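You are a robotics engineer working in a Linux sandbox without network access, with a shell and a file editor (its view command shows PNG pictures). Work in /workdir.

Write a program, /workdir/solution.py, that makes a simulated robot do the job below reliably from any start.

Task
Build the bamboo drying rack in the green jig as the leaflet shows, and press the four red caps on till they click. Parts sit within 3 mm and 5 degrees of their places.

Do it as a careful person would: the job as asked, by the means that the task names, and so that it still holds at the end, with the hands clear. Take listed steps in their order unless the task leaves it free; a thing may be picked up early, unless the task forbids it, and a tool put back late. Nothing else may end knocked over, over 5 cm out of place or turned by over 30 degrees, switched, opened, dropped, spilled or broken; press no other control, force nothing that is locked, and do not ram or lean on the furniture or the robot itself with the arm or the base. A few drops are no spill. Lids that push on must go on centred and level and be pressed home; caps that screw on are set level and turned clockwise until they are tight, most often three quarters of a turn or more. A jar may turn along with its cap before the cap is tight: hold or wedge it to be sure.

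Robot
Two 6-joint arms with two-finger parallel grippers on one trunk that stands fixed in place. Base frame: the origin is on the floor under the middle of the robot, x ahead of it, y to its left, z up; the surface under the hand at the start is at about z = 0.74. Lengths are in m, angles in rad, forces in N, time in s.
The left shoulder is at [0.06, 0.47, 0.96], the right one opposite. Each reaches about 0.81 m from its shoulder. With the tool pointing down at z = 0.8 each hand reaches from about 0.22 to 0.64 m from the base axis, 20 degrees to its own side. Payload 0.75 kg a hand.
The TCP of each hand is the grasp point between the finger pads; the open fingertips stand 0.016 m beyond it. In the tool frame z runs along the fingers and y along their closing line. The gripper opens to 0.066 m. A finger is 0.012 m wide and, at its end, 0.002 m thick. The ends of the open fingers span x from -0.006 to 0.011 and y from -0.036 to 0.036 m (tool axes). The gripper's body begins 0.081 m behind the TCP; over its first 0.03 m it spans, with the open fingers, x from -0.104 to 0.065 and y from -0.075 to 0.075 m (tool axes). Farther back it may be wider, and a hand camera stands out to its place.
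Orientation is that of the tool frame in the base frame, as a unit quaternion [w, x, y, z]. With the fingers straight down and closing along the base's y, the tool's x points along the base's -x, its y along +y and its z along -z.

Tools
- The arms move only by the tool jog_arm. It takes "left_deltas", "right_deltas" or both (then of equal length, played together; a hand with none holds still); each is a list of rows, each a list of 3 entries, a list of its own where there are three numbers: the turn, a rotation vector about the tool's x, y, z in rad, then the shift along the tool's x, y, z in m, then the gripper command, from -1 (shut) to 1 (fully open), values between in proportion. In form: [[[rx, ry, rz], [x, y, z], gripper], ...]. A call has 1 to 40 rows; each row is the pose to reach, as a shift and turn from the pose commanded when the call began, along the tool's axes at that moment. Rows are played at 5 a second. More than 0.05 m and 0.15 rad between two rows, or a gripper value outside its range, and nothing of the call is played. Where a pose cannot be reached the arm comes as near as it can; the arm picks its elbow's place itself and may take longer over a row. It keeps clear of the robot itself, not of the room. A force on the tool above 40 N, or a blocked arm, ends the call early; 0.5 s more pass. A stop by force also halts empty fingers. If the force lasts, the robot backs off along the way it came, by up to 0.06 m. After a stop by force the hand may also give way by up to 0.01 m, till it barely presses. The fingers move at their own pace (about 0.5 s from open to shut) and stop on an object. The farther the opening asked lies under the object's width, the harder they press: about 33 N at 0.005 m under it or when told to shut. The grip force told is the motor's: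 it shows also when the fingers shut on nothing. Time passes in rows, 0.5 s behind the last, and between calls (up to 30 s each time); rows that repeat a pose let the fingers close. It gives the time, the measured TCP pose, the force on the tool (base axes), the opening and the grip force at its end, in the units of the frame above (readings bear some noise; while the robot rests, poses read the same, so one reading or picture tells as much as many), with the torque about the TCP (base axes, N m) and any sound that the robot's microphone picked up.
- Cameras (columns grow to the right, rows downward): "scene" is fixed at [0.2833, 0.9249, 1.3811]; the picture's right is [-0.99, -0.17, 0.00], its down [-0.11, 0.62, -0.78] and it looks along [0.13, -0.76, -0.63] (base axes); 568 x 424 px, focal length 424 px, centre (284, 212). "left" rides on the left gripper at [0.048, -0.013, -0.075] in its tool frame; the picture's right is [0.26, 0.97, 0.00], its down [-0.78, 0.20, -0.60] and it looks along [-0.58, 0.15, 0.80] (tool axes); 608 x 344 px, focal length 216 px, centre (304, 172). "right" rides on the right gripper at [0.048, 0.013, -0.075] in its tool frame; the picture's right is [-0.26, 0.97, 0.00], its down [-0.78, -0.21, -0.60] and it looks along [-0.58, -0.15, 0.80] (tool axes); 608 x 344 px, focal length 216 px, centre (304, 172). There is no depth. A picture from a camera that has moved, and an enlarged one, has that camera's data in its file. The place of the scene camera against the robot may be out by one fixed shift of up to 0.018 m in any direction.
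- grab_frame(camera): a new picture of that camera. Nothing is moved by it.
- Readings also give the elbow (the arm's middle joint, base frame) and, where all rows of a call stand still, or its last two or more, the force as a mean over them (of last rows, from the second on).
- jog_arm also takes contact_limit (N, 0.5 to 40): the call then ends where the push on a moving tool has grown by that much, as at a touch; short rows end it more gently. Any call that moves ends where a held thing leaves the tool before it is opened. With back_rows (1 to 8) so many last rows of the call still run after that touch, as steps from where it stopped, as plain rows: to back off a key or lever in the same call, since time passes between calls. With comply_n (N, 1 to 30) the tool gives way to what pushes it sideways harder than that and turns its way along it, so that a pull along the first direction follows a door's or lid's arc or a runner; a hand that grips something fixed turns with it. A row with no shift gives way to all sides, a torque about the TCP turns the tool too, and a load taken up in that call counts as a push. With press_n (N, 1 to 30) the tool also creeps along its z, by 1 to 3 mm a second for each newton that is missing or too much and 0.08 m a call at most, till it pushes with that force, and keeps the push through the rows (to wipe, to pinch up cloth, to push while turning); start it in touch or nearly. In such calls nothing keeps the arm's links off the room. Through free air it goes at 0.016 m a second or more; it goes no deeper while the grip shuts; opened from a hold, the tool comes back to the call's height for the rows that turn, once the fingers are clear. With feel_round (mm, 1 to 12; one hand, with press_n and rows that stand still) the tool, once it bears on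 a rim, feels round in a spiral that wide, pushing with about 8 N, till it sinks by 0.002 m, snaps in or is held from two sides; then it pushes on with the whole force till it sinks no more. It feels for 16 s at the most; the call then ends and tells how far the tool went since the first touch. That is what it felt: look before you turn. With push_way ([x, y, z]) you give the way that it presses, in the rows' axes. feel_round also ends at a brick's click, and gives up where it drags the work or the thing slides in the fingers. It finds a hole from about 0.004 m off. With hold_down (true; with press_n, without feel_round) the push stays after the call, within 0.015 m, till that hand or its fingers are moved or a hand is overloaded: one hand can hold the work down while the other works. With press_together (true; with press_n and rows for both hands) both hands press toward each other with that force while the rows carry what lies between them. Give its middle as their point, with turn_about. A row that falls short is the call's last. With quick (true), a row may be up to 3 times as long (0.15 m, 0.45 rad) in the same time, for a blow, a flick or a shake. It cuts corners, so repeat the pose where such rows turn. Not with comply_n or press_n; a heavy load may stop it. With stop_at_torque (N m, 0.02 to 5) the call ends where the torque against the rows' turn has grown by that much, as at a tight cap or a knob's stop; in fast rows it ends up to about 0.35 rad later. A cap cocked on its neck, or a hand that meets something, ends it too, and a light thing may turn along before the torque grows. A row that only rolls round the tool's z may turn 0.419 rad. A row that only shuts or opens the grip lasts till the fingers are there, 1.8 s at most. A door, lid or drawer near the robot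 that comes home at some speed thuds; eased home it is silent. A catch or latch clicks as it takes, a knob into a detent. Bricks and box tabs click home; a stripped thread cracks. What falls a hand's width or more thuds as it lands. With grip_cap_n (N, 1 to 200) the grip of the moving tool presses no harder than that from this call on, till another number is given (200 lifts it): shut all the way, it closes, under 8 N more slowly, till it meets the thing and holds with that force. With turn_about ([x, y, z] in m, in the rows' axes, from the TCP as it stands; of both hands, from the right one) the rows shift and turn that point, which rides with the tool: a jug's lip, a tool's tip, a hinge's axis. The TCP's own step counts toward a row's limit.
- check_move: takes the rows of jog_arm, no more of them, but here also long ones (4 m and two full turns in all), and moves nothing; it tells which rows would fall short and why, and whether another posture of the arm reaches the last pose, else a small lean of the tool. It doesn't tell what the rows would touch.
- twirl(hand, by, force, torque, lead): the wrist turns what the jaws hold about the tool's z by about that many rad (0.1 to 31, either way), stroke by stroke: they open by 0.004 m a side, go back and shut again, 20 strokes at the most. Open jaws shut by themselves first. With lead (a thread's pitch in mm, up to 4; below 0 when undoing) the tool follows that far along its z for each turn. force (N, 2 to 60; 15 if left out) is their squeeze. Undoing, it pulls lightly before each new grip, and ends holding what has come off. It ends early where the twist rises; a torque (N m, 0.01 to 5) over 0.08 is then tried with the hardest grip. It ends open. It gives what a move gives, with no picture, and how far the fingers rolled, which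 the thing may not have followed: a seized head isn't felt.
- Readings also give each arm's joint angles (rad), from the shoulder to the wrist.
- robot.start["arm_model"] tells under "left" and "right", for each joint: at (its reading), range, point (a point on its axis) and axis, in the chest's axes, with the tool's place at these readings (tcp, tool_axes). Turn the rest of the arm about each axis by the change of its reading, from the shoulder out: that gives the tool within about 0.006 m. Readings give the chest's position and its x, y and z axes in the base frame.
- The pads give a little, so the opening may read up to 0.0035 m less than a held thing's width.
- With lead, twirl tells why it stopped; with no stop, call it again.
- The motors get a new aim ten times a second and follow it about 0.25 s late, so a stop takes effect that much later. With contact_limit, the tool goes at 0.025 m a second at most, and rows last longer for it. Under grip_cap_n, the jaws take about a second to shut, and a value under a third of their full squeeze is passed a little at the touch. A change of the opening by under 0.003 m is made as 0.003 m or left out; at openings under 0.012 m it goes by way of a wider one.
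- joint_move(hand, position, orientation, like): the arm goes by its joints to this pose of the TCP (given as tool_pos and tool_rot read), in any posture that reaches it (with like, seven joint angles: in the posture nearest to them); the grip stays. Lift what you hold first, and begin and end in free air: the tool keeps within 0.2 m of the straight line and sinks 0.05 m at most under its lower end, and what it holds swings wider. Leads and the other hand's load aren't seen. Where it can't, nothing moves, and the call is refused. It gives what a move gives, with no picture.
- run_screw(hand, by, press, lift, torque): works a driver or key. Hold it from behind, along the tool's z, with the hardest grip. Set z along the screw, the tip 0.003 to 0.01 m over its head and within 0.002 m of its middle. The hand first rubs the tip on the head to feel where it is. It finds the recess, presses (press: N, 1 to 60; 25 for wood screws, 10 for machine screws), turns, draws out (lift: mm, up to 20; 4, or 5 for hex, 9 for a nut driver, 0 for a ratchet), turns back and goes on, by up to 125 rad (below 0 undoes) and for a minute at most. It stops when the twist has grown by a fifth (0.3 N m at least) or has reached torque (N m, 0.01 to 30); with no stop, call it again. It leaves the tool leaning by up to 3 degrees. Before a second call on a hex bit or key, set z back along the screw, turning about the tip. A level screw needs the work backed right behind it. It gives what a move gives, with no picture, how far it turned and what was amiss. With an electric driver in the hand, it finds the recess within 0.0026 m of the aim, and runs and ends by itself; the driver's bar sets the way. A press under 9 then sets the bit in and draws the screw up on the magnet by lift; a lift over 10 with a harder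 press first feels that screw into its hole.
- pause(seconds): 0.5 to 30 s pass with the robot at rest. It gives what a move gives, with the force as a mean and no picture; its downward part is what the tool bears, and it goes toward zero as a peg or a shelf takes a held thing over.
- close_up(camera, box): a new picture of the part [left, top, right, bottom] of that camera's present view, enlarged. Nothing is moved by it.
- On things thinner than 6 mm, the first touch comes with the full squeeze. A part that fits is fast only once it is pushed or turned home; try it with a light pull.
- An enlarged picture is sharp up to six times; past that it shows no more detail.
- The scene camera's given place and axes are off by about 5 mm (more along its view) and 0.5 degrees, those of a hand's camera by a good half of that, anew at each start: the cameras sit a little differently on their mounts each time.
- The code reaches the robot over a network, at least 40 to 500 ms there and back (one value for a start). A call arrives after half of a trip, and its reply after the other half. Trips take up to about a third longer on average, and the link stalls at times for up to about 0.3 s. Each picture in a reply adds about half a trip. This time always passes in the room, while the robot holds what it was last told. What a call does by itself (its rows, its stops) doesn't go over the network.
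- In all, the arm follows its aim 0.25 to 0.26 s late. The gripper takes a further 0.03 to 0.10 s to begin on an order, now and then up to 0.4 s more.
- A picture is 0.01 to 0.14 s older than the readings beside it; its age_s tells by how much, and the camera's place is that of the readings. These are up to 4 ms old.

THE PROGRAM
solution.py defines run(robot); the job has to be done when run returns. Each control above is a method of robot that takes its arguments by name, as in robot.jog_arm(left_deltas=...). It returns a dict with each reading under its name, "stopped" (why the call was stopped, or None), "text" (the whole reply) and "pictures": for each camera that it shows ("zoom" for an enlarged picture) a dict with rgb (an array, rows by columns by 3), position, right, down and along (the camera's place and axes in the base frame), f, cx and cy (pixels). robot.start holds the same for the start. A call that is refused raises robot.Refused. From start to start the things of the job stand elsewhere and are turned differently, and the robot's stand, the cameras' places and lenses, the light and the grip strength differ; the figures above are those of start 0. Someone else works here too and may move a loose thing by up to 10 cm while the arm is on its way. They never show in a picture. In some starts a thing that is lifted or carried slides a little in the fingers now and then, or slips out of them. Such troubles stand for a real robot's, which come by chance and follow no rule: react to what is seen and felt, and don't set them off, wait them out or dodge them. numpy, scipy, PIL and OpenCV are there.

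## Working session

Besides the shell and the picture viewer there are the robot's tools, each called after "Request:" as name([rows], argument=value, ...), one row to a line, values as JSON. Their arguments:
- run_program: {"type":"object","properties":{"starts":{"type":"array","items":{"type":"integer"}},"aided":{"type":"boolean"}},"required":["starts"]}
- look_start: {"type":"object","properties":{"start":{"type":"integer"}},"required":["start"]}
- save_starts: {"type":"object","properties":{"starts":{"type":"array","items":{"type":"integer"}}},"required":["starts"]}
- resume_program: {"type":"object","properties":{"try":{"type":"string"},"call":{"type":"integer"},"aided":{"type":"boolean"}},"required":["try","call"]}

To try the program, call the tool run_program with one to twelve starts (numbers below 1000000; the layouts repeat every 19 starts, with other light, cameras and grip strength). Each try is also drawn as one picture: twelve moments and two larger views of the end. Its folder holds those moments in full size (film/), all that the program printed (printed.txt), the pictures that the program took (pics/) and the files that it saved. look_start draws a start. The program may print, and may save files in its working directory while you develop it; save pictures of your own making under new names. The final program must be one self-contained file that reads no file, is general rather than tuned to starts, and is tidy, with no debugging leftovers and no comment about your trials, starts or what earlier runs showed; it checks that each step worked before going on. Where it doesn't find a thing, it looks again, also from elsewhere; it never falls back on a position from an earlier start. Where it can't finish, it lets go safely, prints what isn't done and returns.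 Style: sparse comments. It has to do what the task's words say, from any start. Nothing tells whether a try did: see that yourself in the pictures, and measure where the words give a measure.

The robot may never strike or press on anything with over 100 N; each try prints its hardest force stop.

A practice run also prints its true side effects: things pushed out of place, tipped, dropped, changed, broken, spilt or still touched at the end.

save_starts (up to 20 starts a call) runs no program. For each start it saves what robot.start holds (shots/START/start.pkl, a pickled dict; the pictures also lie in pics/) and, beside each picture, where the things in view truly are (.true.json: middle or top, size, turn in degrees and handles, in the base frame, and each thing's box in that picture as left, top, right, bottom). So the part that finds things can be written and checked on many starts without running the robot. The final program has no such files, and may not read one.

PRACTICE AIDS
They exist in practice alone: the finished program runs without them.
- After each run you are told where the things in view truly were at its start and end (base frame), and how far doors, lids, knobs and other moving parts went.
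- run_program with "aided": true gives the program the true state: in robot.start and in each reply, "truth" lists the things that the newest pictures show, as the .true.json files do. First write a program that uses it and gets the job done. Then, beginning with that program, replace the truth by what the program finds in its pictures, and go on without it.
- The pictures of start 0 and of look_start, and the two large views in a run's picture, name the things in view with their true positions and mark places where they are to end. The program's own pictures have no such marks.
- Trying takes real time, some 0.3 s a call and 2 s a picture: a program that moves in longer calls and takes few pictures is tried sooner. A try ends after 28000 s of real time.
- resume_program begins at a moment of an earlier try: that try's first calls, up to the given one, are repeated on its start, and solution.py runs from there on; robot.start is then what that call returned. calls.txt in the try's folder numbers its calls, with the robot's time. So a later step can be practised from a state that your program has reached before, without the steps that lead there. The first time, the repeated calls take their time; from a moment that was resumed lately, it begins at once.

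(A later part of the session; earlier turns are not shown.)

```bash
cd /workdir; cat dev/src/e_world.py dev/src/f_calib.py
```

```text
# ---------------------------------------------------------------- parts

class Part:
    def __init__(self, kind, T):
        self.kind, self.shape, self.T = kind, SHAPES[kind], T
        self.seat = None
        self.clicked = False

    @property
    def placed(self):
        return self.seat is not None

    @property
    def middle(self):
        return apply(self.T, [0, 0, self.shape.height / 2])


def crest(shape, T):
    """Points along the face that is up."""
    if not quarters(T):
        return shape.core
    return shape.core * [1, 0, 0] + [0, 0, 0.004] + T[2, :3] * [0, shape.bounds[1, 1] - MM, 0.003]


def resemblance(views, points, material, thing, others):
    """How many of a thing's points the views show, and how well their colour fits the material."""
    P = apply(thing[1], points)
    shown, total = np.zeros(len(P)), 0.0
    for view in views:
        uv = view.project(P)
        depth, face = view.cast(uv, [thing])
        seen = view.shows(P) & (face == material) & (depth <= view.cast(uv, others)[0])
        like = view.likeness(view.colours(uv[None])[0])[seen]
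        total += like[:, material].sum() + 0.6 * (material == RAIL) * like[:, PALE].sum()
        shown += seen
    return (shown > 0).mean(), total / max(shown.sum(), 1)


def lengthwise(views, shape, T):
    """By how much the shape has to slide along itself for the colours to fit best."""
    points, material = (shape.pegs, DOWEL) if len(shape.pegs) else (crest(shape, T), shape.material)
    steps = np.arange(-25, 26) * 2 * MM
    P = apply(T, points + steps[:, None, None] * [1, 0, 0])
    score = sum(view.shows(P) * (view.likeness(view.colours(view.project(P)))[..., material] - 0.3) for view in views)
    return steps[(score.sum(1) - 20 * np.abs(steps)).argmax()]


def hollow(views, T):
    """Whether the end that should be a cap's top shows the hole."""
    for view in views:
        if unit(view.T[:3, 3] - T[:3, 3]) @ T[:3, 2] > 0.2 and view.shows(apply(T, [0, 0, 0.018])):
            rings = apply(T, [circle(0, radius, 0.018)[0] for radius in (0.002, 0.006)])
            inner, outer = np.median(view.colours(view.project(rings))[..., 0], axis=1)
            trace("hollow", inner, outer)
            if inner < 0.7 * outer:
                return True
    return False


def best_views(views, shape, T, count):
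    """Views that show the shape large, from above and from different sides."""
    P = apply(T, shape.core)
    sights = unit(np.array([view.T[:3, 3] - T[:3, 3] for view in views]))
    worth = np.array([view.shows(P) * np.sqrt(view.f) / norm(view.T[:3, 3] - T[:3, 3]) for view in views])
    worth *= sights[:, 2:] ** 4
    chosen, covered = [], np.zeros(len(P))
    while len(chosen) < count and worth.any():
        i = int((np.sqrt(covered + worth) - np.sqrt(covered)).sum(1).argmax())
        chosen.append(views[i])
        covered += worth[i]
        worth *= np.minimum(norm(sights - sights[i], axis=1, keepdims=True) / 0.3 + 0.02, 1) ** 2
        worth[i] = 0
    return chosen


def nearby(things, T, radius=0.3):
    return [(shape, S) for shape, S in things if norm(S[:2, 3] - T[:2, 3]) < radius]


def loose_spread(kind, height):
    if kind == "cap":
        return np.array([0.01, 0.01, height, 1e-3, 1e-3, 0.5])
    roll = 0.3 if kind in THIN else 0.1 if kind == "foot" else 5 * height
    return np.array([0.015, 0.01, height, roll, 8 * height, 0.06])


def as_it_lies(spread, T):
    return spread[[0, 2, 1, 3, 5, 4]] if quarters(T) % 2 else spread


def stands_out(views, shape, T, others):
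    """False where it is as bright beside the part as on it, as on a sheet of paper."""
    view = best_views(views, shape, T, 1)[0]
    body = np.median(view.colours(view.project(apply(T, crest(shape, T)))[None])[0, :, 1])
    for side in (-1, 1):
        uv = view.project(apply(lying(T, shape, 0), shape.core * [1, 0, 1] + [0, side * 0.019, 0]))
        uv = uv[view.clear(uv) & (view.cast(uv, others + [(shape, T)])[1] % SHADED != shape.material)]
        if len(uv) > 10 and np.median(view.colours(uv[None])[0, :, 1]) > 0.85 * body:
            return False
    return True


def best_fit(kind, guess, views, others, slack, height):
    """Tries the part as guessed, then slid along, leaning and tipped over."""
    shape, spread = SHAPES[kind], loose_spread(kind, height)
    level = np.minimum(spread, [1, 1, 1, 0.01, 0.003, 1])

    def better(best, T, spread, roll=0.0, gain=0.03, kept=0.8):
        if best and best.share + gain > 0.97:
            return best
        fit = Fit(shape, T, views, as_it_lies(spread, T), others, (9, 5, 2.5, 1.5), rolled(T, shape, roll), slack)
        return fit if not best or fit.share > best.share + gain and fit.support > kept * best.support else best

    guess = lying(guess, shape, quarters(guess))
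    best = better(None, guess, level)
    if kind == "cap":
        upright = lying(guess, shape, 0)
        tipped = [upright] + [lying(upright @ pose(rz(k * np.pi / 4)), shape, 1) for k in range(4)]
    else:
        slid = guess @ shift((inv(guess) @ best.T)[0, 3] + lengthwise(views, shape, best.T))
        if norm((slid - best.T)[:2, 3] @ guess[:2, 0]) > 3 * MM:
            best, first = better(best, slid, level), best
            guess = guess if best is first else slid
        for roll in {"rail": (0,), "foot": (0, -0.3, 0.3)}.get(kind, (0, -0.7, 0.7)):
            best = better(best, guess, spread, roll)
        tipped = [lying(guess, shape, turns) for turns in ((0, 1) if kind in THIN else (0, 1, -1))
                       if turns != quarters(guess)]
    for T in tipped:
        best = better(best, T, spread, gain=0.08, kept=0.7)
    return best


def confirm(kind, guess, views, others, slack, height):
    """Fits a part near the guess, whose height is as doubtful as given; gives its pose if the views bear it out."""
    shape, others = SHAPES[kind], nearby(others, guess)
    views = best_views(views, shape, guess, 3)
    if not views:
        return None
    best = best_fit(kind, guess, views, others, slack, height)
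    T = best.T
    shown, colour = resemblance(views, crest(shape, T), shape.material, (shape, T), others)
    trace("confirm", kind, best, shown, colour)
    good = shown > 0.5 and colour > 0.35 and best.share > 0.4 and colour + best.share > 1.15
    if kind == "foot":
        pegs = resemblance(views, shape.pegs, DOWEL, (shape, T), others)[1]
        good = shown > 0.5 and pegs > 0.3 and best.share + pegs + min(colour, 0.4) > 1.4
    if kind == "cap" and hollow(views, T) or kind in THIN and T[2, 2] < -0.5:
        T = rolled(T, shape, np.pi)
    return T if good else None


def candidates(chart, kind, table):
    shape = SHAPES[kind]
    evidence = chart.evidence(shape.material)
    if kind == "cap":
        score, turned = chart.rectangles(evidence, 0.017, 0.017, 0.022, [0])
    else:
        score, turned = chart.rectangles(evidence, shape.length, 0.02, 0.014, np.arange(-90, 90, 3) * DEG)
    for _ in range(COUNTS[kind] + 4):
        at = np.unravel_index(score.argmax(), score.shape)
        if score[at] < (0.76 if kind == "cap" else 0.3):
            break
        T = pose(rz(turned[at]), np.r_[chart.points[at][:2], table + 0.009 * (kind in THIN)])
        trace("candidate", kind, T, score[at])
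        local = np.abs(apply(inv(T), chart.points))
        score[(local[..., 0] < max(0.7 * shape.length, 0.018)) & (local[..., 1] < 0.018)] = -1
        yield T


def settled(shape, T, things):
    """The pose in which the shape comes to rest if it is let down on the things, no lower than T."""
    flat, x = pose(rz(heading(T)), T[:3, 3]), np.linspace(-0.5, 0.5, 41) * shape.length
    z = np.arange(0.001, 0.08, 0.002)
    P = apply(flat, np.stack(np.meshgrid(x, [-0.008, 0, 0.008], z, indexing="ij"), -1).reshape(-1, 3))
    solid = np.any([other.distance(apply(inv(S), P)) < 0 for other, S in things], axis=0)
    ground = (solid.reshape(len(x), 3, -1) * (z + 0.001)).max((1, 2))
    slopes = np.linspace(-0.4, 0.4, 81) * (shape.length > 0.1)
    heights = (ground - slopes[:, None] * x).max(1)
    i = (heights + 0.005 * np.abs(slopes)).argmin()
    return flat @ pose(ry(-np.arctan(slopes[i])), (0, 0, heights[i]))


def overlap(A, B, kind):
    x, y, _ = np.abs(apply(inv(A), B[:3, 3]))
    return x < SHAPES[kind].length / 2 + 0.005 and y < 0.014


def roll_of(T):
    return np.arctan2(T[2, 1], T[2, 2])


def rolled(T, shape, angle):
    """The pose turned about the shape's own long axis."""
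    return T @ shift(z=shape.height / 2) @ pose(rx(angle)) @ shift(z=-shape.height / 2)


def quarters(T):
    """By how many quarter turns about its long axis a part has tipped over."""
    roll = roll_of(T)
    return 0 if abs(roll) < 60 * DEG else 2 if abs(roll) > 135 * DEG else int(np.sign(roll))


def lying(T, shape, turns):
    """The pose in which the shape lies on the same ground, tipped over by so many quarter turns."""
    rise = (shape.bounds[1, 1] - shape.height / 2) * (turns % 2 - quarters(T) % 2)
    return shift(z=rise) @ rolled(T, shape, turns * np.pi / 2 - roll_of(T))

# ---------------------------------------------------------------- looking

FREE_SPREAD = np.r_[[0.03] * 3, [0.1] * 3]


def tool_turn(yaw, lean=0.0, roll=0.0):
    """Fingers down, leaning toward the heading yaw; the hand's camera looks that way too."""
    return rz(yaw) @ rx(roll) @ ry(-lean) @ DOWN


class Eyes:
    """Finds the jig, calibrates both arms on it and chooses where to look from."""

    def __init__(self, robot):
        self.robot = robot
        self.arms = {hand: Arm(robot, hand) for hand in HANDS}
        self.table = 0.74
        self.jig = None
        self.sightings = []
        self.tints = {hand: [] for hand in HANDS}

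    def other(self, arm):
        return self.arms["right" if arm.hand == "left" else "left"]

    def nearest_arm(self, point):
        return min(self.arms.values(), key=lambda arm: norm(arm.shoulder - point))

    def park(self, arm):
        spot = arm.shoulder + [0.24, arm.side * 0.02, 0.1]
        if norm(arm.tool[:3, 3] - spot) > 0.04:
            self.travel(arm, pose(DOWN, spot), self.table + 0.16)

    def travel(self, arm, goal, height, pace=0.035):
        """Moves to the goal, no lower than the height on the way."""
        here, goals = arm.tool, []
        if norm(goal[:2, 3] - here[:2, 3]) > 0.03 or norm(rotvec(goal[:3, :3] @ here[:3, :3].T)) > 0.3:
            goals = [arm.raised(T, height) for T in (here, goal) if T[2, 3] < height - 0.005]
        arm.move(*goals, goal, pace=pace)

    def viewpoint(self, arm, target, yaw, lean, distance, sight=(-0.33, 0, 0.94)):
        """The tool pose from which the camera sees the target in that direction, or None."""
        R = tool_turn(yaw, lean)
        T = pose(R, target - R @ (unit(np.array(sight)) * distance + arm.mount[:3, 3]))
        behind = self.jig is not None and T[0, 3] > self.jig[0, 3] + 0.16
        if T[2, 3] < self.table + 0.11 or T[0, 3] < 0.2 or behind or arm.side * T[1, 3] < -0.12:
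            return None
        return T if arm.posture(T) is not None and arm.stretch(T) < arm.span - 0.02 else None

    def frame(self, arm, points, margin=14):
        """A picture enlarged on the points."""
        first = self.robot.start["pictures"][arm.hand]
        size = np.array(first["rgb"].shape[1::-1])
        X = apply(inv(arm.tool @ arm.lens()), points)
        X = X[X[:, 2] > 0.02]
        if not len(X):
            return arm.picture()
        uv = first["f"] * X[:, :2] / X[:, 2:] + [first["cx"], first["cy"]]
        lo, hi = np.clip(uv.min(0) - margin, 0, size), np.clip(uv.max(0) + margin, 0, size)
        share = max(((hi - lo) / size).max(), 0.2)
        if share > 0.9:
            return arm.picture()
        lo = np.clip((lo + hi - share * size) / 2, 0, size * (1 - share))
        return arm.picture(np.r_[lo, lo + share * size])

    def spot_jig(self, views):
        chart = Chart((0.0, -0.9), (1.0, 1.8), self.table + PLATE_HEIGHT, 0.005)
        for view in views:
            chart.add(view)
        score, turned = chart.rectangles(chart.evidence(PLATE), 0.23, 0.31, 0.03, np.arange(-90, 90, 3) * DEG)
        at = np.unravel_index(score.argmax(), score.shape)
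        return pose(rz(turned[at]), chart.points[at]) if score[at] > 0.25 else None

    def find_jig(self):
        for arm in self.arms.values():
            self.park(arm)
        scene = View(next(iter(self.robot.grab_frame(camera="scene")["pictures"].values())))
        self.jig = self.spot_jig([scene])
        for arm in self.arms.values():
            for y in (0.1, 0.35):
                if self.jig is None:
                    self.travel(arm, pose(DOWN, (0.3, arm.side * y, self.table + 0.33)), self.table + 0.2)
                    self.jig = self.spot_jig([arm.picture()])
            self.park(arm)
        if self.jig is None:
            raise Trouble("the green jig was not found")

    def sight_jig(self, view, guess, reaches):
        fit = Fit(JIG, guess, [view], FREE_SPREAD, reaches=reaches)
        if fit.share < 0.6 or fit.support < 100:
            return None
        floor = np.diag(np.r_[[0.15 * MM] * 3, [0.03 * DEG] * 3] ** 2)
        uv = view.project(apply(fit.T, [(x, y, 0) for x in np.linspace(-0.1, 0.1, 15) for y in np.linspace(-0.09, 0.09, 15)]))
        colour = view.colours(uv[None])[0, view.clear(uv)]
        if len(colour) > 30:
            tints = self.tints[view.arm.hand]
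            tints.append(PLATE_COLOUR / np.median(colour / colour[:, 1:2].clip(1), axis=0))
            view.arm.tint = np.median(tints, axis=0)
        return view, inv(view.T) @ fit.T, np.linalg.cholesky(np.linalg.inv(fit.covariance + floor)).T

    def adjust(self):
        """Solves for the jig's pose and both arms' errors from all sightings."""
        arms = list(self.arms.values())

        def unpack(v):
            cals = {arm.hand: CAL_MEAN + CAL_SPREAD * v[4 + 16 * i:20 + 16 * i] for i, arm in enumerate(arms)}
            return pose(rz(v[3] / 100), v[:3] / 100), cals

        def misses(v):
            jig, cals = unpack(v)
            out = [v[4:]]
            for view, seen, weight in self.sightings:
                cal = cals[view.arm.hand]
                e = weight @ untwist(inv(jig) @ view.tool(cal) @ view.arm.lens(cal) @ seen)
                out.append(e * (1 + e @ e / 25) ** -0.25)
            return np.concatenate(out)

        v = np.concatenate([100 * self.jig[:3, 3], [100 * heading(self.jig)]]
                           + [(arm.cal - CAL_MEAN) / CAL_SPREAD for arm in arms])
        result = least_squares(misses, v, max_nfev=8, ftol=1e-3)
        self.jig, cals = unpack(result.x)
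        for arm in arms:
            arm.cal = cals[arm.hand]
        self.table = self.jig[2, 3] - PLATE_HEIGHT
        trace("adjust", self, result)

    def calibration_poses(self, arm, count):
        random = np.random.default_rng(0)
        options = []
        for _ in range(1500):
            yaw, lean = -arm.side * random.uniform(-0.6, 2.0), random.uniform(-0.45, 0.6)
            target = apply(self.jig, np.r_[random.uniform(-0.04, 0.04, 2), 0])
            T = self.viewpoint(arm, target, yaw, lean, random.uniform(0.22, 0.55), (-0.42, random.uniform(-0.1, 0.1), 0.9))
            if T is not None:
                options.append((T, arm.posture(T) * [2, 1.5, 1.5, 1.5, 1, 0.7], norm(T[:3, 3] - target)))
            if len(options) == 120:
                break
        if not options:
            raise Trouble("the jig is out of sight")
        chosen = [min(options, key=lambda o: abs(o[2] - 0.3) + norm(rotvec(o[0][:3, :3] @ DOWN)) / 5)]
        while len(chosen) < count:
            chosen.append(max(options, key=lambda o: min(norm(o[1] - c[1]) for c in chosen) / (0.15 + o[2])))
        tour = [chosen.pop(0)]
        while chosen:
            tour.append(chosen.pop(int(np.argmin([norm(c[1] - tour[-1][1]) for c in chosen]))))
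        return [T for T, _, _ in tour]

    def calibrate(self):
        corners = np.array([(x, y, 0) for x in (-0.115, 0.115) for y in (-0.155, 0.155)])
        views = []
        for arm in sorted(self.arms.values(), key=lambda a: norm(a.shoulder - self.jig[:3, 3])):
            seen = 0
            for T in self.calibration_poses(arm, 12):
                self.travel(arm, T, self.table + 0.12)
                view = self.frame(arm, apply(self.jig, corners), 14 if seen > 1 else 45)
                views.append(view)
                sighting = self.sight_jig(view, self.jig, (12, 6, 3, 1.5)) if seen else None
                if sighting is None:
                    guess = self.spot_jig([view])
                    sighting = None if guess is None else self.sight_jig(view, guess, (25, 15, 8, 4, 2, 1.5))
                if sighting:
                    self.sightings.append(sighting)
                    seen += 1
                    if seen in (1, 2, 4, 7):
                        self.adjust()
            if seen < 4:
                raise Trouble(f"the {arm.hand} camera could not make out the jig")
            self.park(arm)
        self.adjust()
        for view in views:
            view.update()
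        self.sightings = [s for s in (self.sight_jig(view, self.jig, (3, 1.5)) for view in views) if s]
        self.adjust()
        for view in views:
            view.update()
        return views
```

```bash
cd /workdir; cat dev/src/g_bench.py dev/src/h_plan.py
```

```text
LOOK_TURNS = [(yaw, lean) for yaw in np.arange(-12, 12) * np.pi / 12 for lean in np.arange(-0.3, 0.65, 0.15)]
LOOK_ROTATIONS = np.array([tool_turn(*turn) for turn in LOOK_TURNS])
LOOK_SIGHTS = unit(np.array([(x, y, 1) for x in (-0.15, -0.3, -0.5, -0.8) for y in (-0.4, 0, 0.4)]))


class Bench(Eyes):
    """Keeps track of the parts."""

    def __init__(self, robot):
        super().__init__(robot)
        self.parts = []
        self.bearers = {}
        self.views = []

    @property
    def clear_height(self):
        return self.table + 0.125

    def things(self, *without):
        return [(JIG, self.jig)] + [(part.shape, part.T) for part in self.parts if part not in without]

    def placed(self, kind):
        return [part for part in self.parts if part.kind == kind and part.placed]

    def loose(self, kind):
        return [part for part in self.parts if part.kind == kind and not part.placed]

    def on_jig(self, T):
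        return (np.abs(apply(inv(self.jig), T[:3, 3])) < JIG.bounds[1])[:2].all()

    def lookout(self, arm, points, side, distance, yaw):
        """The best tool pose to see the points from, about that far toward that side and with about that heading."""
        first, lens = self.robot.start["pictures"][arm.hand], arm.lens()
        centre, size = np.array([first["cx"], first["cy"]]), np.array(first["rgb"].shape[1::-1])
        free = unhidden(lens, OPEN, first["f"], centre, size)
        turn, sight, far = (a.ravel() for a in np.meshgrid(np.arange(len(LOOK_TURNS)), np.arange(len(LOOK_SIGHTS)),
                                                           [0.85, 1, 1.2, 1.5, 1.9]))
        T = np.tile(np.eye(4), (len(turn), 1, 1))
        T[:, :3, :3] = R = LOOK_ROTATIONS[turn]
        back = -np.einsum("nij,nj->ni", R, LOOK_SIGHTS[sight])
        T[:, :3, 3] = p = points.mean(0) + back * distance * far[:, None] - R @ lens[:3, 3]
        effort = arm.effort(T)
        fine = np.isfinite(effort) & (p[:, 2] > self.table + 0.115) & (arm.side * p[:, 1] > -0.2)
        fine &= (p[:, 0] > 0.18) & (p[:, 0] < self.jig[0, 3] + 0.2)
        T, turn, back, far, effort = T[fine], turn[fine], back[fine], far[fine], effort[fine]
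        X = apply(inv(lens), (points - T[:, None, :3, 3]) @ T[:, :3, :3])
        uv = (first["f"] * X[..., :2] / np.maximum(X[..., 2:], 1e-3) + centre).astype(int)
        inside = ((uv > 8) & (uv < size - 8)).all(-1)
        uv *= inside[..., None]
        shown = (inside & (free[uv[..., 1], uv[..., 0]] > 0)).mean(1)
        yaws, leans = np.array(LOOK_TURNS)[turn].T
        cost = 1.2 * np.log(far) + 2 * norm(back - unit(np.array(side)), axis=1) - 5 * shown + 0.1 * effort
        cost += 0.25 * np.abs(wrap(yaws - yaw)) + 0.2 * np.abs(leans)
        for i in np.argsort(cost)[:200]:
            if arm.posture(T[i]) is not None:
                return T[i]
        raise Trouble("a place is out of sight")

    def take_over(self, arm):
        self.park(self.other(arm))

    def look(self, arm, points, side=(0, 0, 1), distance=0.22, yaw=None):
        self.take_over(arm)
        goal = self.lookout(arm, points, side, distance, heading(arm.tool) + np.pi if yaw is None else yaw)
        arm.opening = OPEN
        self.travel(arm, goal, self.clear_height)
        return self.frame(arm, points, 22)

    def look_down(self, x, y, half, arm=None):
        arm = arm or self.arms["left" if y > 0 else "right"]
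        steps = np.linspace(-half, half, 6)
        points = np.array([(x + dx, y + dy, self.table + 0.01) for dx in steps for dy in steps])
        return self.look(arm, points, distance=2.4 * half, yaw=0)

    def scan(self, wide):
        """Pictures of the whole table and their chart; places that the fingers hid are looked at again."""
        x, y = self.jig[:2, 3]
        columns = np.array([0.56, 0.33, 0.11, -0.11, -0.33, -0.56] if wide else [0.44, 0.22, 0, -0.22, -0.44])
        rows = (-0.07, 0.08, 0.23) if wide else (-0.01, 0.2)
        views = [self.look_down(x + dx, y + dy, 0.14)
                 for i, dy in enumerate(columns) for dx in rows[::(-1) ** i]]
        chart = Chart((x - 0.24, y - 0.68), (0.64, 1.32), self.table + 0.014, 0.003)
        for view in views:
            chart.add(view)
        wanted = (np.abs(chart.points[..., :2] - [x + 0.09, y]) < [0.21, 0.52]).all(-1)
        for _ in range(4):
            blind = cv2.blur((wanted & (chart.weight < 0.05)).astype(np.float32), (15, 15))
            if blind.max() < 0.05:
                break
            spot = chart.points.reshape(-1, 3)[blind.argmax()]
            wanted &= norm(chart.points - spot, axis=-1) > 0.04
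            with suppress(Trouble):
                views.append(self.look_down(*spot[:2], 0.08))
                chart.add(views[-1])
        return views, chart

    def survey(self, wide=False, expected=()):
        """Lists the loose parts anew."""
        views, chart = self.scan(wide)
        expected = list(expected) + [(part.kind, part.T) for part in self.parts if not part.placed]
        self.parts = [part for part in self.parts if part.placed]
        for kind in SHAPES:
            guesses = [T for name, T in expected if name == kind]
            for guess in guesses + [settled(SHAPES[kind], T, self.things()) for T in candidates(chart, kind, self.table)]:
                known = self.placed(kind) + self.loose(kind)
                beyond = guess[0, 3] > self.jig[0, 3] + (0.24 if kind == "slat" else 0.38)
                if len(known) == COUNTS[kind] or beyond or any(overlap(part.T, guess, kind) for part in known):
                    continue
                T = confirm(kind, guess, views, self.things(), 1 * MM, (4 if kind in THIN else 1.5) * MM)
                if T is None or any(overlap(part.T, T, kind) for part in known):
                    continue
                if kind != "slat" or self.on_jig(T) or stands_out(views, SHAPES[kind], T, self.things()):
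                    self.parts.append(Part(kind, T))
        for kind in THIN:
            self.bearers.setdefault(kind, [part.T for part in self.loose(kind)
                                           if part.T[2, 3] > self.table + 0.008 and norm(part.T[2, :2]) < 0.03])
        trace("survey", self, chart, views)

    def views_of(self, arm, part, yaw=None):
        shape = part.shape
        points = apply(part.T, np.vstack([shape.core, shape.pegs, shape.bounds, shape.bounds * [1, -1, 1]]))
        across = unit(np.cross([0, 0, 1], part.T[:3, 0]))
        if part.kind == "cap":
            points = part.middle + 0.025 * np.array([(1, 0, 0), (-1, 0, 0), (0, 1, 0), (0, -1, 0), (0, 0, 0)])
        if part.kind == "cap" and quarters(part.T) % 2 == 0:
            across = unit(np.cross([0, 0, 1], part.middle - arm.shoulder))
        distance = 0.2 if shape.length < 0.25 else 0.23
        self.views = [self.look(arm, points, [0, 0, 1] + s * 0.35 * across, distance, yaw) for s in (-1, 1)]
        return self.views

    def measure(self, part, views, *guesses):
        for guess in (part.T, *guesses):
            T = confirm(part.kind, guess, views, self.things(part), 0.35 * MM, (1.5 if part.kind == "cap" else 4) * MM)
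            if T is not None:
                part.T = T
                return
        raise Trouble(f"a {part.kind} is not where it was expected")

    def anchor(self, view, *without, held=()):
        """The small shift by which the jig and the rack lie off in this view; the view is corrected by it."""
        riders = [(part.shape, part.T) for part in self.parts if part.placed and part not in without]
        hiding = [(part.shape, part.T) for part in self.parts if not part.placed or part in without] + list(held)
        spread = np.r_[[1.5 * MM] * 3, [0.15 * DEG] * 3]
        fit = Fit(JIG, self.jig, [view], spread, nearby(hiding, self.jig), (4, 2, 1), riders=riders)
        off = fit.T @ inv(self.jig)
        view.T = inv(off) @ view.T
        return off


# ---------------------------------------------------------------- grips

TIP = 0.016
TIPPING = 12 * DEG
LEANS = np.arange(-20, 51, 5) * DEG
LAST_RESORT = 15
GRIP_OPENINGS = (0.044, 0.038, 0.033)
BODY = np.array([(x, y, -0.081) for x in np.linspace(-0.104, 0.065, 14) for y in np.linspace(-0.075, 0.075, 13)
                 if abs(x) < 0.045 or abs(y) < 0.04])
Carry = namedtuple("Carry", "cost arm grip end opening turns")


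@lru_cache
def finger_points(opening):
    blade = [(x * (0.006 + 0.22 * back), y * (0.003 + 0.5 * back), TIP - back)
             for back in (0, 0.006, 0.013, 0.021, 0.03, 0.04, 0.055) for x in (-1, 0, 1) for y in (0, 1)]
    knuckle = [(a + 2 * b) / 3 for a in FINGER_HULLS[1] for b in FINGER_HULLS[1]]
    finger = np.vstack([blade, knuckle]) + [0, opening / 2, 0]
    return np.vstack([finger, finger * [1, -1, 1]])


def grip_at(x, floor, yaw, lean, back):
    """The tool pose that has its pads, that far behind their tips, at x and the tips' lowest edge at the floor."""
    R = tool_turn(yaw, lean)
    z = floor + back * np.cos(lean) + 0.006 * abs(np.sin(lean))
    return pose(R, np.array([x, 0, z]) - R @ [0, 0, TIP - back])


@lru_cache
def grips(kind, style="flat"):
    """Tool poses in the frame by which the part is gripped, and their costs."""
    round_about, outward = np.arange(24) * np.pi / 12, LEANS[LEANS > -0.01]
    if kind == "cap" and style == "tipped":
        found = [(grip_at(0, 0.004 * (k % 2 == 0), k * np.pi / 2, lean, 0.004), 2 * (k % 2 == 0)) for k in range(4)
                 for lean in np.arange(-35, 51, 5) * DEG]
    elif kind == "cap":
        found = [(grip_at(0, 0.005, yaw, lean, 0.006), (lean / 0.4) ** 2) for yaw in round_about for lean in outward]
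        found += [(grip_at(0, 0.009, yaw, lean * DEG, 0.005), LAST_RESORT) for yaw in round_about for lean in (50, 55)]
    elif style == "dowel":
        found = [(grip_at(x, 0.024, yaw, lean, 0.01), (lean / 0.5) ** 2 + 2 * np.cos(yaw) ** 2)
                 for x in (-DOWEL_X, DOWEL_X) for yaw in round_about for lean in outward]
    else:
        floor, best = (0.001 if kind in THIN else 0.003), (0.021 if kind in ("rail", "cover") else 0)
        found = [(grip_at(x, floor, yaw, lean, 0.004), (lean / 0.45) ** 2 + ((abs(x) - best) / 0.028) ** 2
                  + 1.5 * (kind == "cover" and x * np.cos(yaw) >= 0))
                 for x in np.arange(-2, 3) * 0.021 for yaw in (0, np.pi) for lean in LEANS]
    return tuple(np.array(column) for column in zip(*found))


def variants(kind, T):
    count = 24 if kind == "cap" else 2
    return np.array([T @ pose(rz(2 * np.pi * i / count)) for i in range(count)])


def as_gripped(part):
    """The pose by which to set the fingers: a strip that lies rolled is taken across its corners."""
    roll = roll_of(part.T)
    if quarters(part.T):
        return shift(z=part.shape.height / 2 - 0.004) @ rolled(part.T, part.shape, -roll)
    if abs(roll) < 4 * DEG or part.kind not in THIN:
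        return rolled(part.T, part.shape, -roll)
    if abs(roll) < 12 * DEG:
        return part.T
    kept = np.sign(roll) * np.clip(abs(roll) - 20 * DEG, 0, 20 * DEG)
    lowest = HALF_WIDTH * abs(np.sin(roll)) + part.shape.height / 2 * (np.cos(roll) - np.cos(kept))
    return shift(z=0.022 * abs(np.sin(kept)) - lowest) @ rolled(part.T, part.shape, kept - roll)


def toppling(part, turns):
    """How a tipped part is held on its stop so that, let go, it topples by none or one quarter turn toward upright."""
    sides = np.array([part.shape.bounds[1, 1], part.shape.height / 2])
    high, wide = sides if quarters(part.T) % 2 else sides[::-1]
    angle = np.arctan(wide / high) + 12 * DEG
    if part.kind == "cap":
        angle = (62 if quarters(part.T) == 2 else 51) * DEG
    angle *= turns
    return pose(rx(-angle), (0, -0.007 * turns, high * np.cos(angle) + wide * abs(np.sin(angle)))) @ shift(z=-0.004)


class Planner(Bench):
    """Chooses arm and grip for a part, and a stop on the way where one hand cannot do it alone."""

    def __init__(self, robot):
        super().__init__(robot)
        self.failed = []
        self.care = 1.0

    def doubt(self, tools):
        """Extra costs for tool poses like those in which something went wrong."""
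        return sum(4 * np.exp(-(norm(tools[..., :3, 3] - T[:3, 3], axis=-1) / 0.018) ** 2
                              - 6 * (1 - (tools[..., :3, 1] @ T[:3, 1]) ** 2)) for T in self.failed)

    def room(self, tool, opening, things):
        """How much room the open hand has in that pose."""
        fingers, body = apply(tool, finger_points(opening)), apply(tool, BODY)
        gaps = [body[:, 2].min() - self.table - 0.016]
        for shape, T in nearby(things, tool, 0.33):
            gaps += [shape.distance(apply(inv(T), fingers)).min(), shape.distance(apply(inv(T), body)).min() - 0.012]
        return min(gaps)

    def opening_for(self, tool, things):
        for margin in (0.004, 0.002, 0):
            for opening in GRIP_OPENINGS:
                if self.room(tool, opening, things) > margin:
                    return opening
        return None

    def reachable(self, arm, tool):
        return all(arm.posture(shift(z=z) @ tool, self.care) is not None for z in (0, self.clear_height - tool[2, 3]))

    def carry(self, part, start, ends, end_costs=0.0, style="flat", extra=0.0, later=False, turns=0):
        """The best way for one hand to bring the part from the start to one of the ends, or None.

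        Later means: when the rack stands."""
        G, costs = grips(part.kind, style)
        H = toppling(part, turns) @ G if style == "tipped" else G
        above = (H[:, 2, :3] @ BODY.T).min(1) + H[:, 2, 3] > 0.015
        costs = np.where(above & (costs * self.care < LAST_RESORT), costs, np.inf)
        arms, things = list(self.arms.values()), self.things(part)
        if later:
            things = self.things(part, *(other for other in self.parts if other.kind != "cap"))
            things += [(SHAPES[kind], self.jig @ seat) for kind, seat in SEATS if kind != "cap"]
        table = np.array([costs + extra + arm.effort(start @ G) + arm.effort(ends[:, None] @ H) for arm in arms])
        table += np.reshape(end_costs, (-1, 1)) + self.doubt(start @ G) + self.doubt(ends[:, None] @ H)
        rolls = [pose(rx(a)) for a in ((-TIPPING, TIPPING) if (part.kind, style) == ("foot", "flat") else (0,))]
        for _ in range(150):
            a, e, g = np.unravel_index(table.argmin(), table.shape)
            if not np.isfinite(table[a, e, g]):
                break
            opening = self.opening_for(start @ G[g], things) if self.reachable(arms[a], start @ G[g]) else None
            if opening is None:
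                table[a, :, g] = np.inf
            elif (self.room(ends[e] @ H[g], 0.03, things) < -0.001
                  or not all(self.reachable(arms[a], ends[e] @ roll @ H[g]) for roll in rolls)):
                table[a, e, g] = np.inf
            else:
                return Carry(table[a, e, g], arms[a], G[g], ends[e], opening, turns)
        return None

    def onward_costs(self, kind, stops, ends, end_costs=0.0):
        """What it costs to bring a part from each of the stops on to the best of the ends."""
        G, costs = grips(kind)
        return np.min([(costs + (arm.effort(ends[:, None] @ G) + np.reshape(end_costs, (-1, 1))).min(0)
                        + arm.effort(stops[:, None] @ G)).min(1) for arm in self.arms.values()], axis=0)

    def footprint(self, part, margin):
        length, width = part.shape.bounds[1, :2] + margin
        return np.array([(x, y, 0) for x in np.linspace(-length, length, int(length / 0.005) + 2)
                         for y in np.linspace(-width, width, int(width / 0.006) + 2)])

    def vacant(self, part, T, margin):
        P = np.vstack([apply(T, self.footprint(part, margin)) + [0, 0, z] for z in (0.004, part.shape.height - 0.004)])
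        return all(shape.distance(apply(inv(S), P)).min() > 0.002 for shape, S in nearby(self.things(part), T))

    def rests(self, part):
        """Known places where the part can be laid down."""
        stops = []
        if part.kind == "foot":
            stops = [self.jig @ pose(rz(yaw), (x, y, 0)) for x in (-0.05, 0, 0.05) for y in np.arange(-3, 4) * 0.025
                     for yaw in np.arange(24) * np.pi / 12]
            stops = [T for T in stops if (np.abs(apply(inv(self.jig) @ T, self.footprint(part, 0))[:, :2]) < [0.125, 0.15]).all()]
        if part.kind in THIN:
            on_teeth = [self.jig @ shift(0, k * NOTCH_PITCH, 0.034) for k in (-1.5, -0.5, 0.5, 1.5) if part.kind == "slat"]
            stops = [T for S in on_teeth + self.bearers[part.kind] for T in variants(part.kind, pose(rz(heading(S)), S[:3, 3]))]
        return [T for T in stops if self.vacant(part, T, 0.007)]

    def bare_spots(self, part, around):
        """Places on the bare table near a point, after a fresh look."""
        chart = Chart(around - 0.25, (0.5, 0.5), self.table, 0.004)
        for dx in (-0.07, 0.07):
            chart.add(self.look_down(around[0] + dx, around[1], 0.14))
        bare = cv2.blur(chart.evidence(TABLE, FOOT), (2, 2)) > 0
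        margin = np.array([0.012, 0.022]) if part.kind != "cap" else 0.028 if quarters(part.T) else 0.012
        outline, stops = self.footprint(part, margin), []
        turns = [0] if part.kind == "cap" else np.arange(12) * np.pi / 6
        step = 0.01 if part.kind == "cap" else 0.025
        for x in np.arange(max(around[0] - 0.15, self.jig[0, 3] - 0.05), min(around[0] + 0.15, self.jig[0, 3] + 0.2), step):
            for y in np.arange(-0.15, 0.15, step) + around[1]:
                for turn in turns:
                    T = pose(rz(turn), (x, y, self.table))
                    i, j = np.clip((apply(T, outline)[:, :2] - chart.corner) / chart.cell + 0.5, 0, len(bare) - 1).astype(int).T
                    if bare[i, j].mean() > 0.97 and self.vacant(part, T, margin):
                        stops.append(T)
        return stops

    def relay(self, part, stops, target, extra, twice=False):
        """The best way to one of the stops from which the part can be taken to the target, or to a second stop."""
        if not stops:
            return None
        kind, stops, ends = part.kind, np.array(stops), variants(part.kind, target)
        onward = self.onward_costs(kind, stops, ends)
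        if twice:
            onward = self.onward_costs(kind, stops, stops, onward)
            onward += 30 * norm(stops[:, :2, 3] - target[:2, 3], axis=1)
        style, turns = "tipped" if quarters(part.T) else "flat", 0 if twice else np.sign(quarters(part.T))
        order = np.argsort(onward + 1e-3 * norm(stops[:, :3, 3] - part.middle, axis=1))[:150 if kind == "cap" else 1200]
        stops, onward = stops[order], onward[order]
        if kind == "cap":
            stops, onward = np.concatenate([variants("cap", T) for T in stops]), np.repeat(onward, 24)
        for _ in range(10):
            way = self.carry(part, as_gripped(part), stops, onward, style, extra, turns=turns)
            if way is None and (kind, style) == ("foot", "flat"):
                way = self.carry(part, as_gripped(part), stops, onward, "dowel")
            if way is None and quarters(part.T) == 2:
                part.T = part.T @ pose(rz(np.pi / 5))
            elif way is None or twice or self.carry(part, way.end, ends, later=kind == "cap"):
                return way
            else:
                onward[norm(stops[:, :3, 3] - way.end[:3, 3], axis=1) < 0.005] = np.inf
        return None

    def detour(self, part, target, extra):
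        """The way to a stop, for a part that no hand can take straight to the target."""
        stops = self.rests(part)
        way = self.relay(part, stops, target, extra)
        places = np.array([self.jig[0, 3], self.jig[1, 3] / 2 - 0.1]), part.middle[:2]
        for around in places[::-1 if part.kind in ("rail", "cover") else 1]:
            if way is None:
                stops += self.bare_spots(part, around)
                way = self.relay(part, stops, target, extra)
        for self.care, twice in ((1.0, True), (0.2, False), (0.2, True)):
            way = way or self.relay(part, stops, target, extra, twice)
        self.care = 1.0
        return way

    def direct(self, part, target, extra=0.0):
        if abs(roll_of(part.T)) > 12 * DEG:
            return None
        return self.carry(part, as_gripped(part), variants(part.kind, target), extra=extra)

    def grip_costs(self, part):
        """Extra costs for fingers that would come down on clutter beside a cap, or hold a rolled strip off centre."""
        if part.kind in THIN and abs(roll_of(part.T)) > 12 * DEG and not quarters(part.T):
            return ((grips(part.kind)[0] @ [0, 0, TIP, 1])[:, 0] / 0.02) ** 2
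        if part.kind != "cap" or quarters(part.T):
            return 0.0
        tools = part.T @ grips("cap")[0]
        tips = np.array([(x, s * y, TIP, 1) for x in (-0.005, 0.005) for y in (0.017, 0.023, 0.029) for s in (-1, 1)])
        P = (tools @ tips.T).transpose(0, 2, 1)[..., :3]
        P[..., 2] = part.T[2, 3]
        bare = np.max([view.likeness(view.colours(view.project(P)))[..., [TABLE, FOOT]].sum(-1) for view in self.views], axis=0)
        return 5 * (1 - bare.mean(1))
```

```bash
cd /workdir; sed -n 1,290p dev/src/i_build.py
```

```text
# ---------------------------------------------------------------- handling

# How far above its seat a part first meets what guides it in, and how far from its middle those guides are.
ENTRY = {"foot": 0.006, "rail": 0.036, "slat": 0.008, "cover": 0.02, "cap": 0.012}
GUIDE_X = {"rail": HOLE_X, "slat": DOWEL_X, "cover": HOLE_X, "cap": 0.0}
RUN_UP = 0.018
SWINGS = np.array([1, 1, -1, -1, 1, 1, -1, -1, 0]) * 1.2 * DEG
# A foot goes in with one corner first: that corner's x, y and z in mm, roll and pitch in degrees, push and weight in N.
SLIDE = [(-2.5, -2.5, 1.5, 12, 2.3, 0, 0), (1.5, 1.5, 0, 12, 2.3, 0, 1.5), (1.5, 1.5, 0, 12, 1, 3.5, 2.5),
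         (1, 1.5, 0, 0, 0, 2.5, 5), (0, 0, 0, 0, 0, 0, 4)]
# How a part may lie off between the pads: held firmly, pivoted, slid, and held by a dowel or by its corners.
FIRM = np.array([1.2 * MM, 0.5 * MM, 1 * MM, 1.2 * DEG, 0.7 * DEG, 0.4 * DEG])
PIVOTED = np.array([1.2 * MM, 0.5 * MM, 1.2 * MM, 1.2 * DEG, 6 * DEG, 0.4 * DEG])
SLID = np.array([10 * MM, 0.6 * MM, 4 * MM, 2 * DEG, 4 * DEG, 0.5 * DEG])
ASKEW = np.array([5 * MM, 5 * MM, 4 * MM, 12 * DEG, 6 * DEG, 4 * DEG])
CAP_HELD = [np.array([2.5 * MM, 0.4 * MM, 2.5 * MM, DEG, pitch * DEG, 0.4 * DEG]) for pitch in (0.7, 15)]
COCKED = np.cos(8 * DEG)
SEARCH = np.array([(0, 0), (1, 1), (-1, -1), (0, 0), (1, -1), (-1, 1)]) * MM


def clicked(arm):
    return "snap" in arm.heard or "click" in arm.heard


def pinched(part, held, gap):
    """The pose in the hand, centred between the pads and squared up to them."""
    x, _, z = apply(inv(held), [0, 0, 0.011])
    if part.kind == "cap" or part.kind == "foot" and gap < 0.015:
        pinch, closing = [round(x / DOWEL_X) * DOWEL_X, 0, z], held[1, :3] * [1, 1, 0]
    else:
        pinch, closing = [x, 0, part.shape.height / 2], held[1, :3] * [0, 1, abs(held[1, 2]) > 0.15]
    R = rot(np.cross(held[:3, :3] @ unit(closing), [0, 1, 0])) @ held[:3, :3]
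    return pose(R, apply(held, pinch) * [1, 0, 1] - R @ pinch)


class Builder(Planner):
    """Takes, carries and seats the parts."""

    def __init__(self, robot):
        super().__init__(robot)
        self.held = None
        self.origin = None
        self.search = cycle(SEARCH)
        self.play = 1.2 * MM

    def target(self, kind, seat):
        """The seat, moved to suit the parts under it as they really lie."""
        T = self.jig @ seat
        if kind == "foot":
            return T
        if kind == "slat":
            guides = [apply(rail.T, [k * NOTCH_PITCH, 0, 0.008]) for rail in self.placed("rail") for k in range(-2, 3)]
        else:
            guides = [apply(foot.T, [x, 0, 0.05]) for foot in self.placed("foot") for x in (-DOWEL_X, DOWEL_X)]
        local = apply(inv(T), guides)
        if kind == "cap":
            return T @ shift(*local[norm(local[:, :2], axis=1).argmin(), :2])
        a, b = sorted(local[np.abs(local[:, 1]) < 0.02, :2].tolist())
        x, y = np.mean([a, b], axis=0)
        return T @ pose(rz(np.arctan2(b[1] - a[1], b[0] - a[0])), (x / 2 if kind == "slat" else x, y, 0))

    def lower(self, arm, goal, entry=0.0, within=None):
        """Steers down to the entry above the goal, and lingers there until it is within so much sideways.

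        Ends at a touch; returns the height that is left."""
        free, lingered, asked, last = 0.8 + 1.2 / norm(arm.tool[:2, 3] - arm.shoulder[:2]), 0, 0.0, None
        for _ in range(60):
            tool = arm.tool
            miss, turn = goal[:3, 3] - tool[:3, 3], rotvec(goal[:3, :3] @ tool[:3, :3].T)
            left = -miss[2]
            trace("lower", arm, miss, turn, free)
            if asked and last[0] - left > 0.7 * asked:
                free = max(free, min(arm.force[2], free + 0.7))
                arm.note_trail(last[1])
            elif arm.force[2] > free + (6 if last is None else 2.5):
                break
            aligned = within is None or lingered > 6 or norm(miss[:2]) + 0.07 * abs(turn[2]) < within
            if left < entry + 0.5 * MM or within and aligned and left < entry + 3 * MM:
                break
            asked, last = min(np.clip((left - entry) / 3, 1.5 * MM, 6 * MM), left + 0.3 * MM), (left, arm.q)
            if not aligned and left < entry + 4 * MM:
                asked, lingered = 0, lingered + 1
            asked += np.clip(-arm.lag, 0, 4 * MM)
            arm.nudge(np.r_[0.6 * miss[:2], -asked], 0.6 * turn * (norm(turn) > 0.23 * DEG))
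        return left

    def sink(self, arm, goal):
        """Goes straight down until it bears on something; returns the height that is left above the goal."""
        firm, last = 4 + 1.2 / norm(arm.tool[:2, 3] - arm.shoulder[:2]), np.inf
        for _ in range(20):
            left = arm.tool[2, 3] - goal[2, 3]
            trace("lower", arm, goal[:3, 3] - arm.tool[:3, 3], np.zeros(3), firm)
            if left < 0 or arm.force[2] > firm + 6 * (last - left > 1.5 * MM):
                break
            arm.nudge([0, 0, -np.clip(left / 2, 3 * MM, 6 * MM)])
            last = left
        return left

    def slide(self, arm, goal):
        """Steers sideways to the goal."""
        way = unit((goal - arm.tool)[:3, 3] * [1, 1, 0])
        arm.take_up(way)
        for _ in range(12):
            miss = (goal - arm.tool)[:3, 3] * [1, 1, 0]
            trace("lower", arm, goal[:3, 3] - arm.tool[:3, 3], np.zeros(3), 1)
            if miss @ way < 0.3 * MM:
                break
            arm.nudge(0.5 * miss + 0.2 * MM * way)

    def draw_out(self, arm, goal):
        """Steers straight up to the goal, turning evenly on the way."""
        if norm((goal - arm.tool)[:2, 3]) > 1.5 * MM:
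            self.slide(arm, goal)
        arm.take_up((0, 0, 1))
        for _ in range(30):
            miss = goal[:3, 3] - arm.tool[:3, 3]
            trace("lower", arm, miss, np.zeros(3), 0)
            if miss[2] < 0:
                break
            turn = rotvec(goal[:3, :3] @ arm.tool[:3, :3].T)
            arm.nudge(np.r_[0.6 * miss[:2], 3 * MM], turn * min(0.5, 4 * MM / miss[2]))

    def stir(self, arm, part, rim, held):
        """Bears lightly on the rim and circles wider and wider. Tells whether both ends dropped in, and the hold."""
        arm.nudge([0, 0, (rim - arm.tool @ held)[2, 3] - MM], rows=2)
        start, push = arm.command, arm.yielding(np.array([0, 0, -2.5]))
        out = unit((start[:3, 3] - arm.shoulder) * [1, 1, 0])
        axes = np.array([5 * MM * out, np.cross([0, 0, 9 * MM], out)])
        level = (rim @ inv(held))[2, 3]
        for lap in range(7):
            path = []
            for i, swing in enumerate(SWINGS * (part.kind != "cap")):
                t = lap + (i + 1) / len(SWINGS)
                step = min(t / 5, 1) * np.array([np.cos(np.pi * t), np.sin(np.pi * t)]) @ axes
                path.append(moved(start, min(t, 1) * push + np.r_[step[:2], -0.5 * MM * t, 0, 0, swing]))
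            arm.play(path)
            trace("peck", part.kind, "stirred", arm.tool[2, 3] - level)
            if arm.tool[2, 3] < level - 3.5 * MM:
                held = self.in_hand(arm, part, arm.picture())
                T = inv(rim) @ arm.tool @ held
                tilt = GUIDE_X[part.kind] * abs(T[2, 0])
                trace("peck", part.kind, "high end", T[2, 3] + tilt)
                if part.kind == "cap" and T[2, 2] < COCKED or tilt > 6 * MM and T[2, 3] + tilt > -2 * MM:
                    break
                if T[2, 3] + tilt < -2 * MM:
                    return True, held
        return False, held

    def check_hold(self, arm):
        if arm.gap < 0.003:
            raise Trouble(f"the {arm.hand} hand is empty")

    def check_place(self, arm, part):
        """Makes sure, from just above it, that the part still lies where it was measured, and refines that."""
        view, shape, round_part = arm.picture(), part.shape, part.kind == "cap"
        spread = as_it_lies(np.array([0.0025 if round_part else 0.001, 0.0025, 0.001, 0.02, 0.005, 0.01]), part.T)
        fit = Fit(shape, part.T, [view], spread, nearby(self.things(part), part.T), (5, 3, 1.5))
        colour = resemblance([view], crest(shape, fit.T), shape.material, (shape, fit.T), [])[1]
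        if part.kind == "foot":
            colour = max(colour, resemblance([view], shape.pegs, DOWEL, (shape, fit.T), [])[1], 0.3)
        off = (apply(fit.T, shape.core) - apply(part.T, shape.core)) * [1, 1, 0]
        if not round_part:
            off -= np.outer(off @ part.T[:3, 0], part.T[:3, 0])
        trace("pregrasp", part, fit, 0, colour)
        if fit.share + colour < 0.8 or norm(off, axis=1).max() > 0.006:
            raise Trouble(f"a {part.kind} has been moved")
        part.T = shift(*off.mean(0)) @ part.T

    def rise(self, arm):
        arm.take_up((0, 0, 1))
        arm.move(shift(z=0.03) @ arm.tool, arm.raised(arm.tool, self.clear_height), pace=0.02)

    def bring(self, arm, goal):
        """Carries what the hand holds to the goal, well above the dowels; a foot held by its dowel hangs low."""
        self.travel(arm, goal, self.clear_height + (0.055 if 0.003 < arm.gap < 0.015 else 0.015))

    def grasp(self, part, way):
        arm = way.arm
        self.take_over(arm)
        self.failed.append(as_gripped(part) @ way.grip)
        for arm.opening in (way.opening, 2 * part.shape.bounds[1, 1] + 0.007):
            self.travel(arm, shift(z=0.03 + part.shape.height / 2) @ as_gripped(part) @ way.grip, self.clear_height)
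            self.check_place(arm, part)
            if self.lower(arm, as_gripped(part) @ way.grip) < 0.004:
                break
        else:
            raise Trouble(f"the fingers did not get round a {part.kind}")
        arm.set_fingers(0)
        self.check_hold(arm)
        self.held, self.origin = pinched(part, inv(arm.tool) @ part.T, arm.gap), None
        trace("picked", arm, part, self.held)
        self.failed[-1] = way.end @ way.grip

    def pick(self, part, way):
        self.grasp(part, way)
        self.origin = way.arm.tool
        self.rise(way.arm)

    def in_hand(self, arm, part, view):
        """Measures how the part lies between the fingers."""
        self.check_hold(arm)
        tool = view.tool()
        turn = pose(rz(np.arctan2(-self.held[1, 0], self.held[1, 1]) * (part.kind == "cap")))
        guess, others = tool @ self.held @ turn, nearby(self.things(part), tool)
        askew = part.kind != "cap" and (arm.gap < 0.015 or abs(self.held[1, 2]) > 0.15)
        pivot = apply(inv(guess) @ tool, [0, 0, 0.011])
        fit = firm = Fit(part.shape, guess, [view], FIRM, others, (4, 2, 1), pivot=pivot)
        trace("in_hand", "in_hand", fit, guess)
        for spread, x, gain in ((ASKEW if askew else PIVOTED, 0, 0.05), *((SLID, x, 0.2) for x in (0, -0.008, 0.008))):
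            if fit.share + gain > 0.98:
                break
            loose = Fit(part.shape, guess, [view], spread, others, (12, 8, 4, 2, 1), guess @ shift(x), pivot=pivot)
            trace("in_hand", "   try %.0f" % (spread[0] * 1e3), loose, guess)
            if loose.share > fit.share + gain and loose.support > fit.support + 4:
                fit = loose
                trace("in_hand", "LOOSE %.0f" % (spread[0] * 1e3), fit, guess)
        if fit.share < 0.35:
            raise Trouble(f"a {part.kind} has shifted in the hand")
        T = self.cap_in_hand(arm, shift(*apply(fit.T, pivot) - apply(guess, pivot)) @ guess, pivot) if part.kind == "cap" else fit.T
        held = inv(tool) @ T @ inv(turn)
        if fit is not firm or part.kind == "cap":
            self.held = pinched(part, held, arm.gap)
        return held

    def cap_in_hand(self, arm, guess, pivot):
        """Only an enlarged picture tells how near the camera a cap is, and whether it has turned between the pads."""
        cap = SHAPES["cap"]
        view = self.frame(arm, apply(guess, np.vstack([circle(0, 0.0095, z)[0] for z in (0, cap.height)])), 10)
        straight, turned = (Fit(cap, guess, [view], spread, reaches=(4, 2, 1), pivot=pivot) for spread in CAP_HELD)
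        trace("in_hand", "   cap", straight, guess)
        trace("in_hand", "   cap turned", turned, guess)
        fit = turned if (inv(guess) @ turned.T)[2, 2] < COCKED else straight
        return fit.T if fit.share > 0.6 else guess

    def let_go(self, arm, opening):
        self.failed.pop()
        arm.set_fingers(opening)
        self.rise(arm)

    def lay_down(self, part, way):
        arm = way.arm
        self.bring(arm, shift(z=0.07) @ way.end @ way.grip)
        held = self.in_hand(arm, part, arm.picture())
        flat = rolled(held, part.shape, -roll_of(way.end @ way.grip @ held)) if part.kind in THIN else held
        goal = way.end @ inv(flat)
        arm.move(shift(z=0.03) @ goal, pace=0.02)
        self.lower(arm, goal, 0.003)
        self.sink(arm, shift(z=-0.014) @ goal)
        part.T = arm.tool @ flat
        part.T[2, 3] = part.T[2, 3] if part.kind in THIN else way.end[2, 3]
        arm.take_up()
        self.let_go(arm, way.opening)

    def topple(self, part, way):
        """Sets a part that has tipped over on an edge, past its balance, and draws the fingers away."""
        arm, goal = way.arm, way.end @ toppling(part, way.turns) @ way.grip
        self.bring(arm, shift(z=0.05) @ goal)
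        self.check_hold(arm)
        self.lower(arm, goal, 0.003)
        self.sink(arm, shift(z=-0.002) @ goal)
        arm.take_up()
        arm.set_fingers(arm.gap + 0.008)
        arm.move(arm.tool @ shift(z=-0.025), pace=0.005)
        self.let_go(arm, arm.opening)
        part.T = lying(way.end, part.shape, quarters(part.T) - way.turns)

    def sight(self, arm, part):
        """One picture tells how the part lies in the hand and by how much its seat lies off."""
        view = arm.picture()
        held = self.in_hand(arm, part, view)
        off = self.anchor(view, part, held=[(part.shape, view.tool() @ held)])
        trace("anchor", off, self.jig, part, view.tool() @ held)
        return held, off

    def tipped(self, end, held, signs):
        corner = signs * [SHAPES["foot"].length / 2, HALF_WIDTH, 0]
        return [end @ shift(*corner + signs * at * MM) @ pose(ry(signs[0] * pitch * DEG) @ rx(-signs[1] * roll * DEG))
                @ shift(*-corner) @ inv(held) for *at, roll, pitch, _, _ in SLIDE]

    def bear(self, arm, T, force):
        """Brings the tool toward T, pushing with that force."""
        arm.glide(arm.motor_pose(T, force)[0], (0.25, 0.5, 0.75, 1, 1))

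    def slide_in(self, arm, part, end, held):
        """Sets one corner of a foot into the pocket, slides it up to the walls and lays it flat."""
        corners = [np.array([1 if inv(held)[0, 3] > 0 else -1, side, 1]) for side in (-1, 1)]
        corner = min(corners, key=lambda signs: arm.effort(self.tipped(end, held, signs)[0]))
        arm.move(shift(z=0.006 + RUN_UP) @ self.tipped(end, held, corner)[0], pace=0.015)
```

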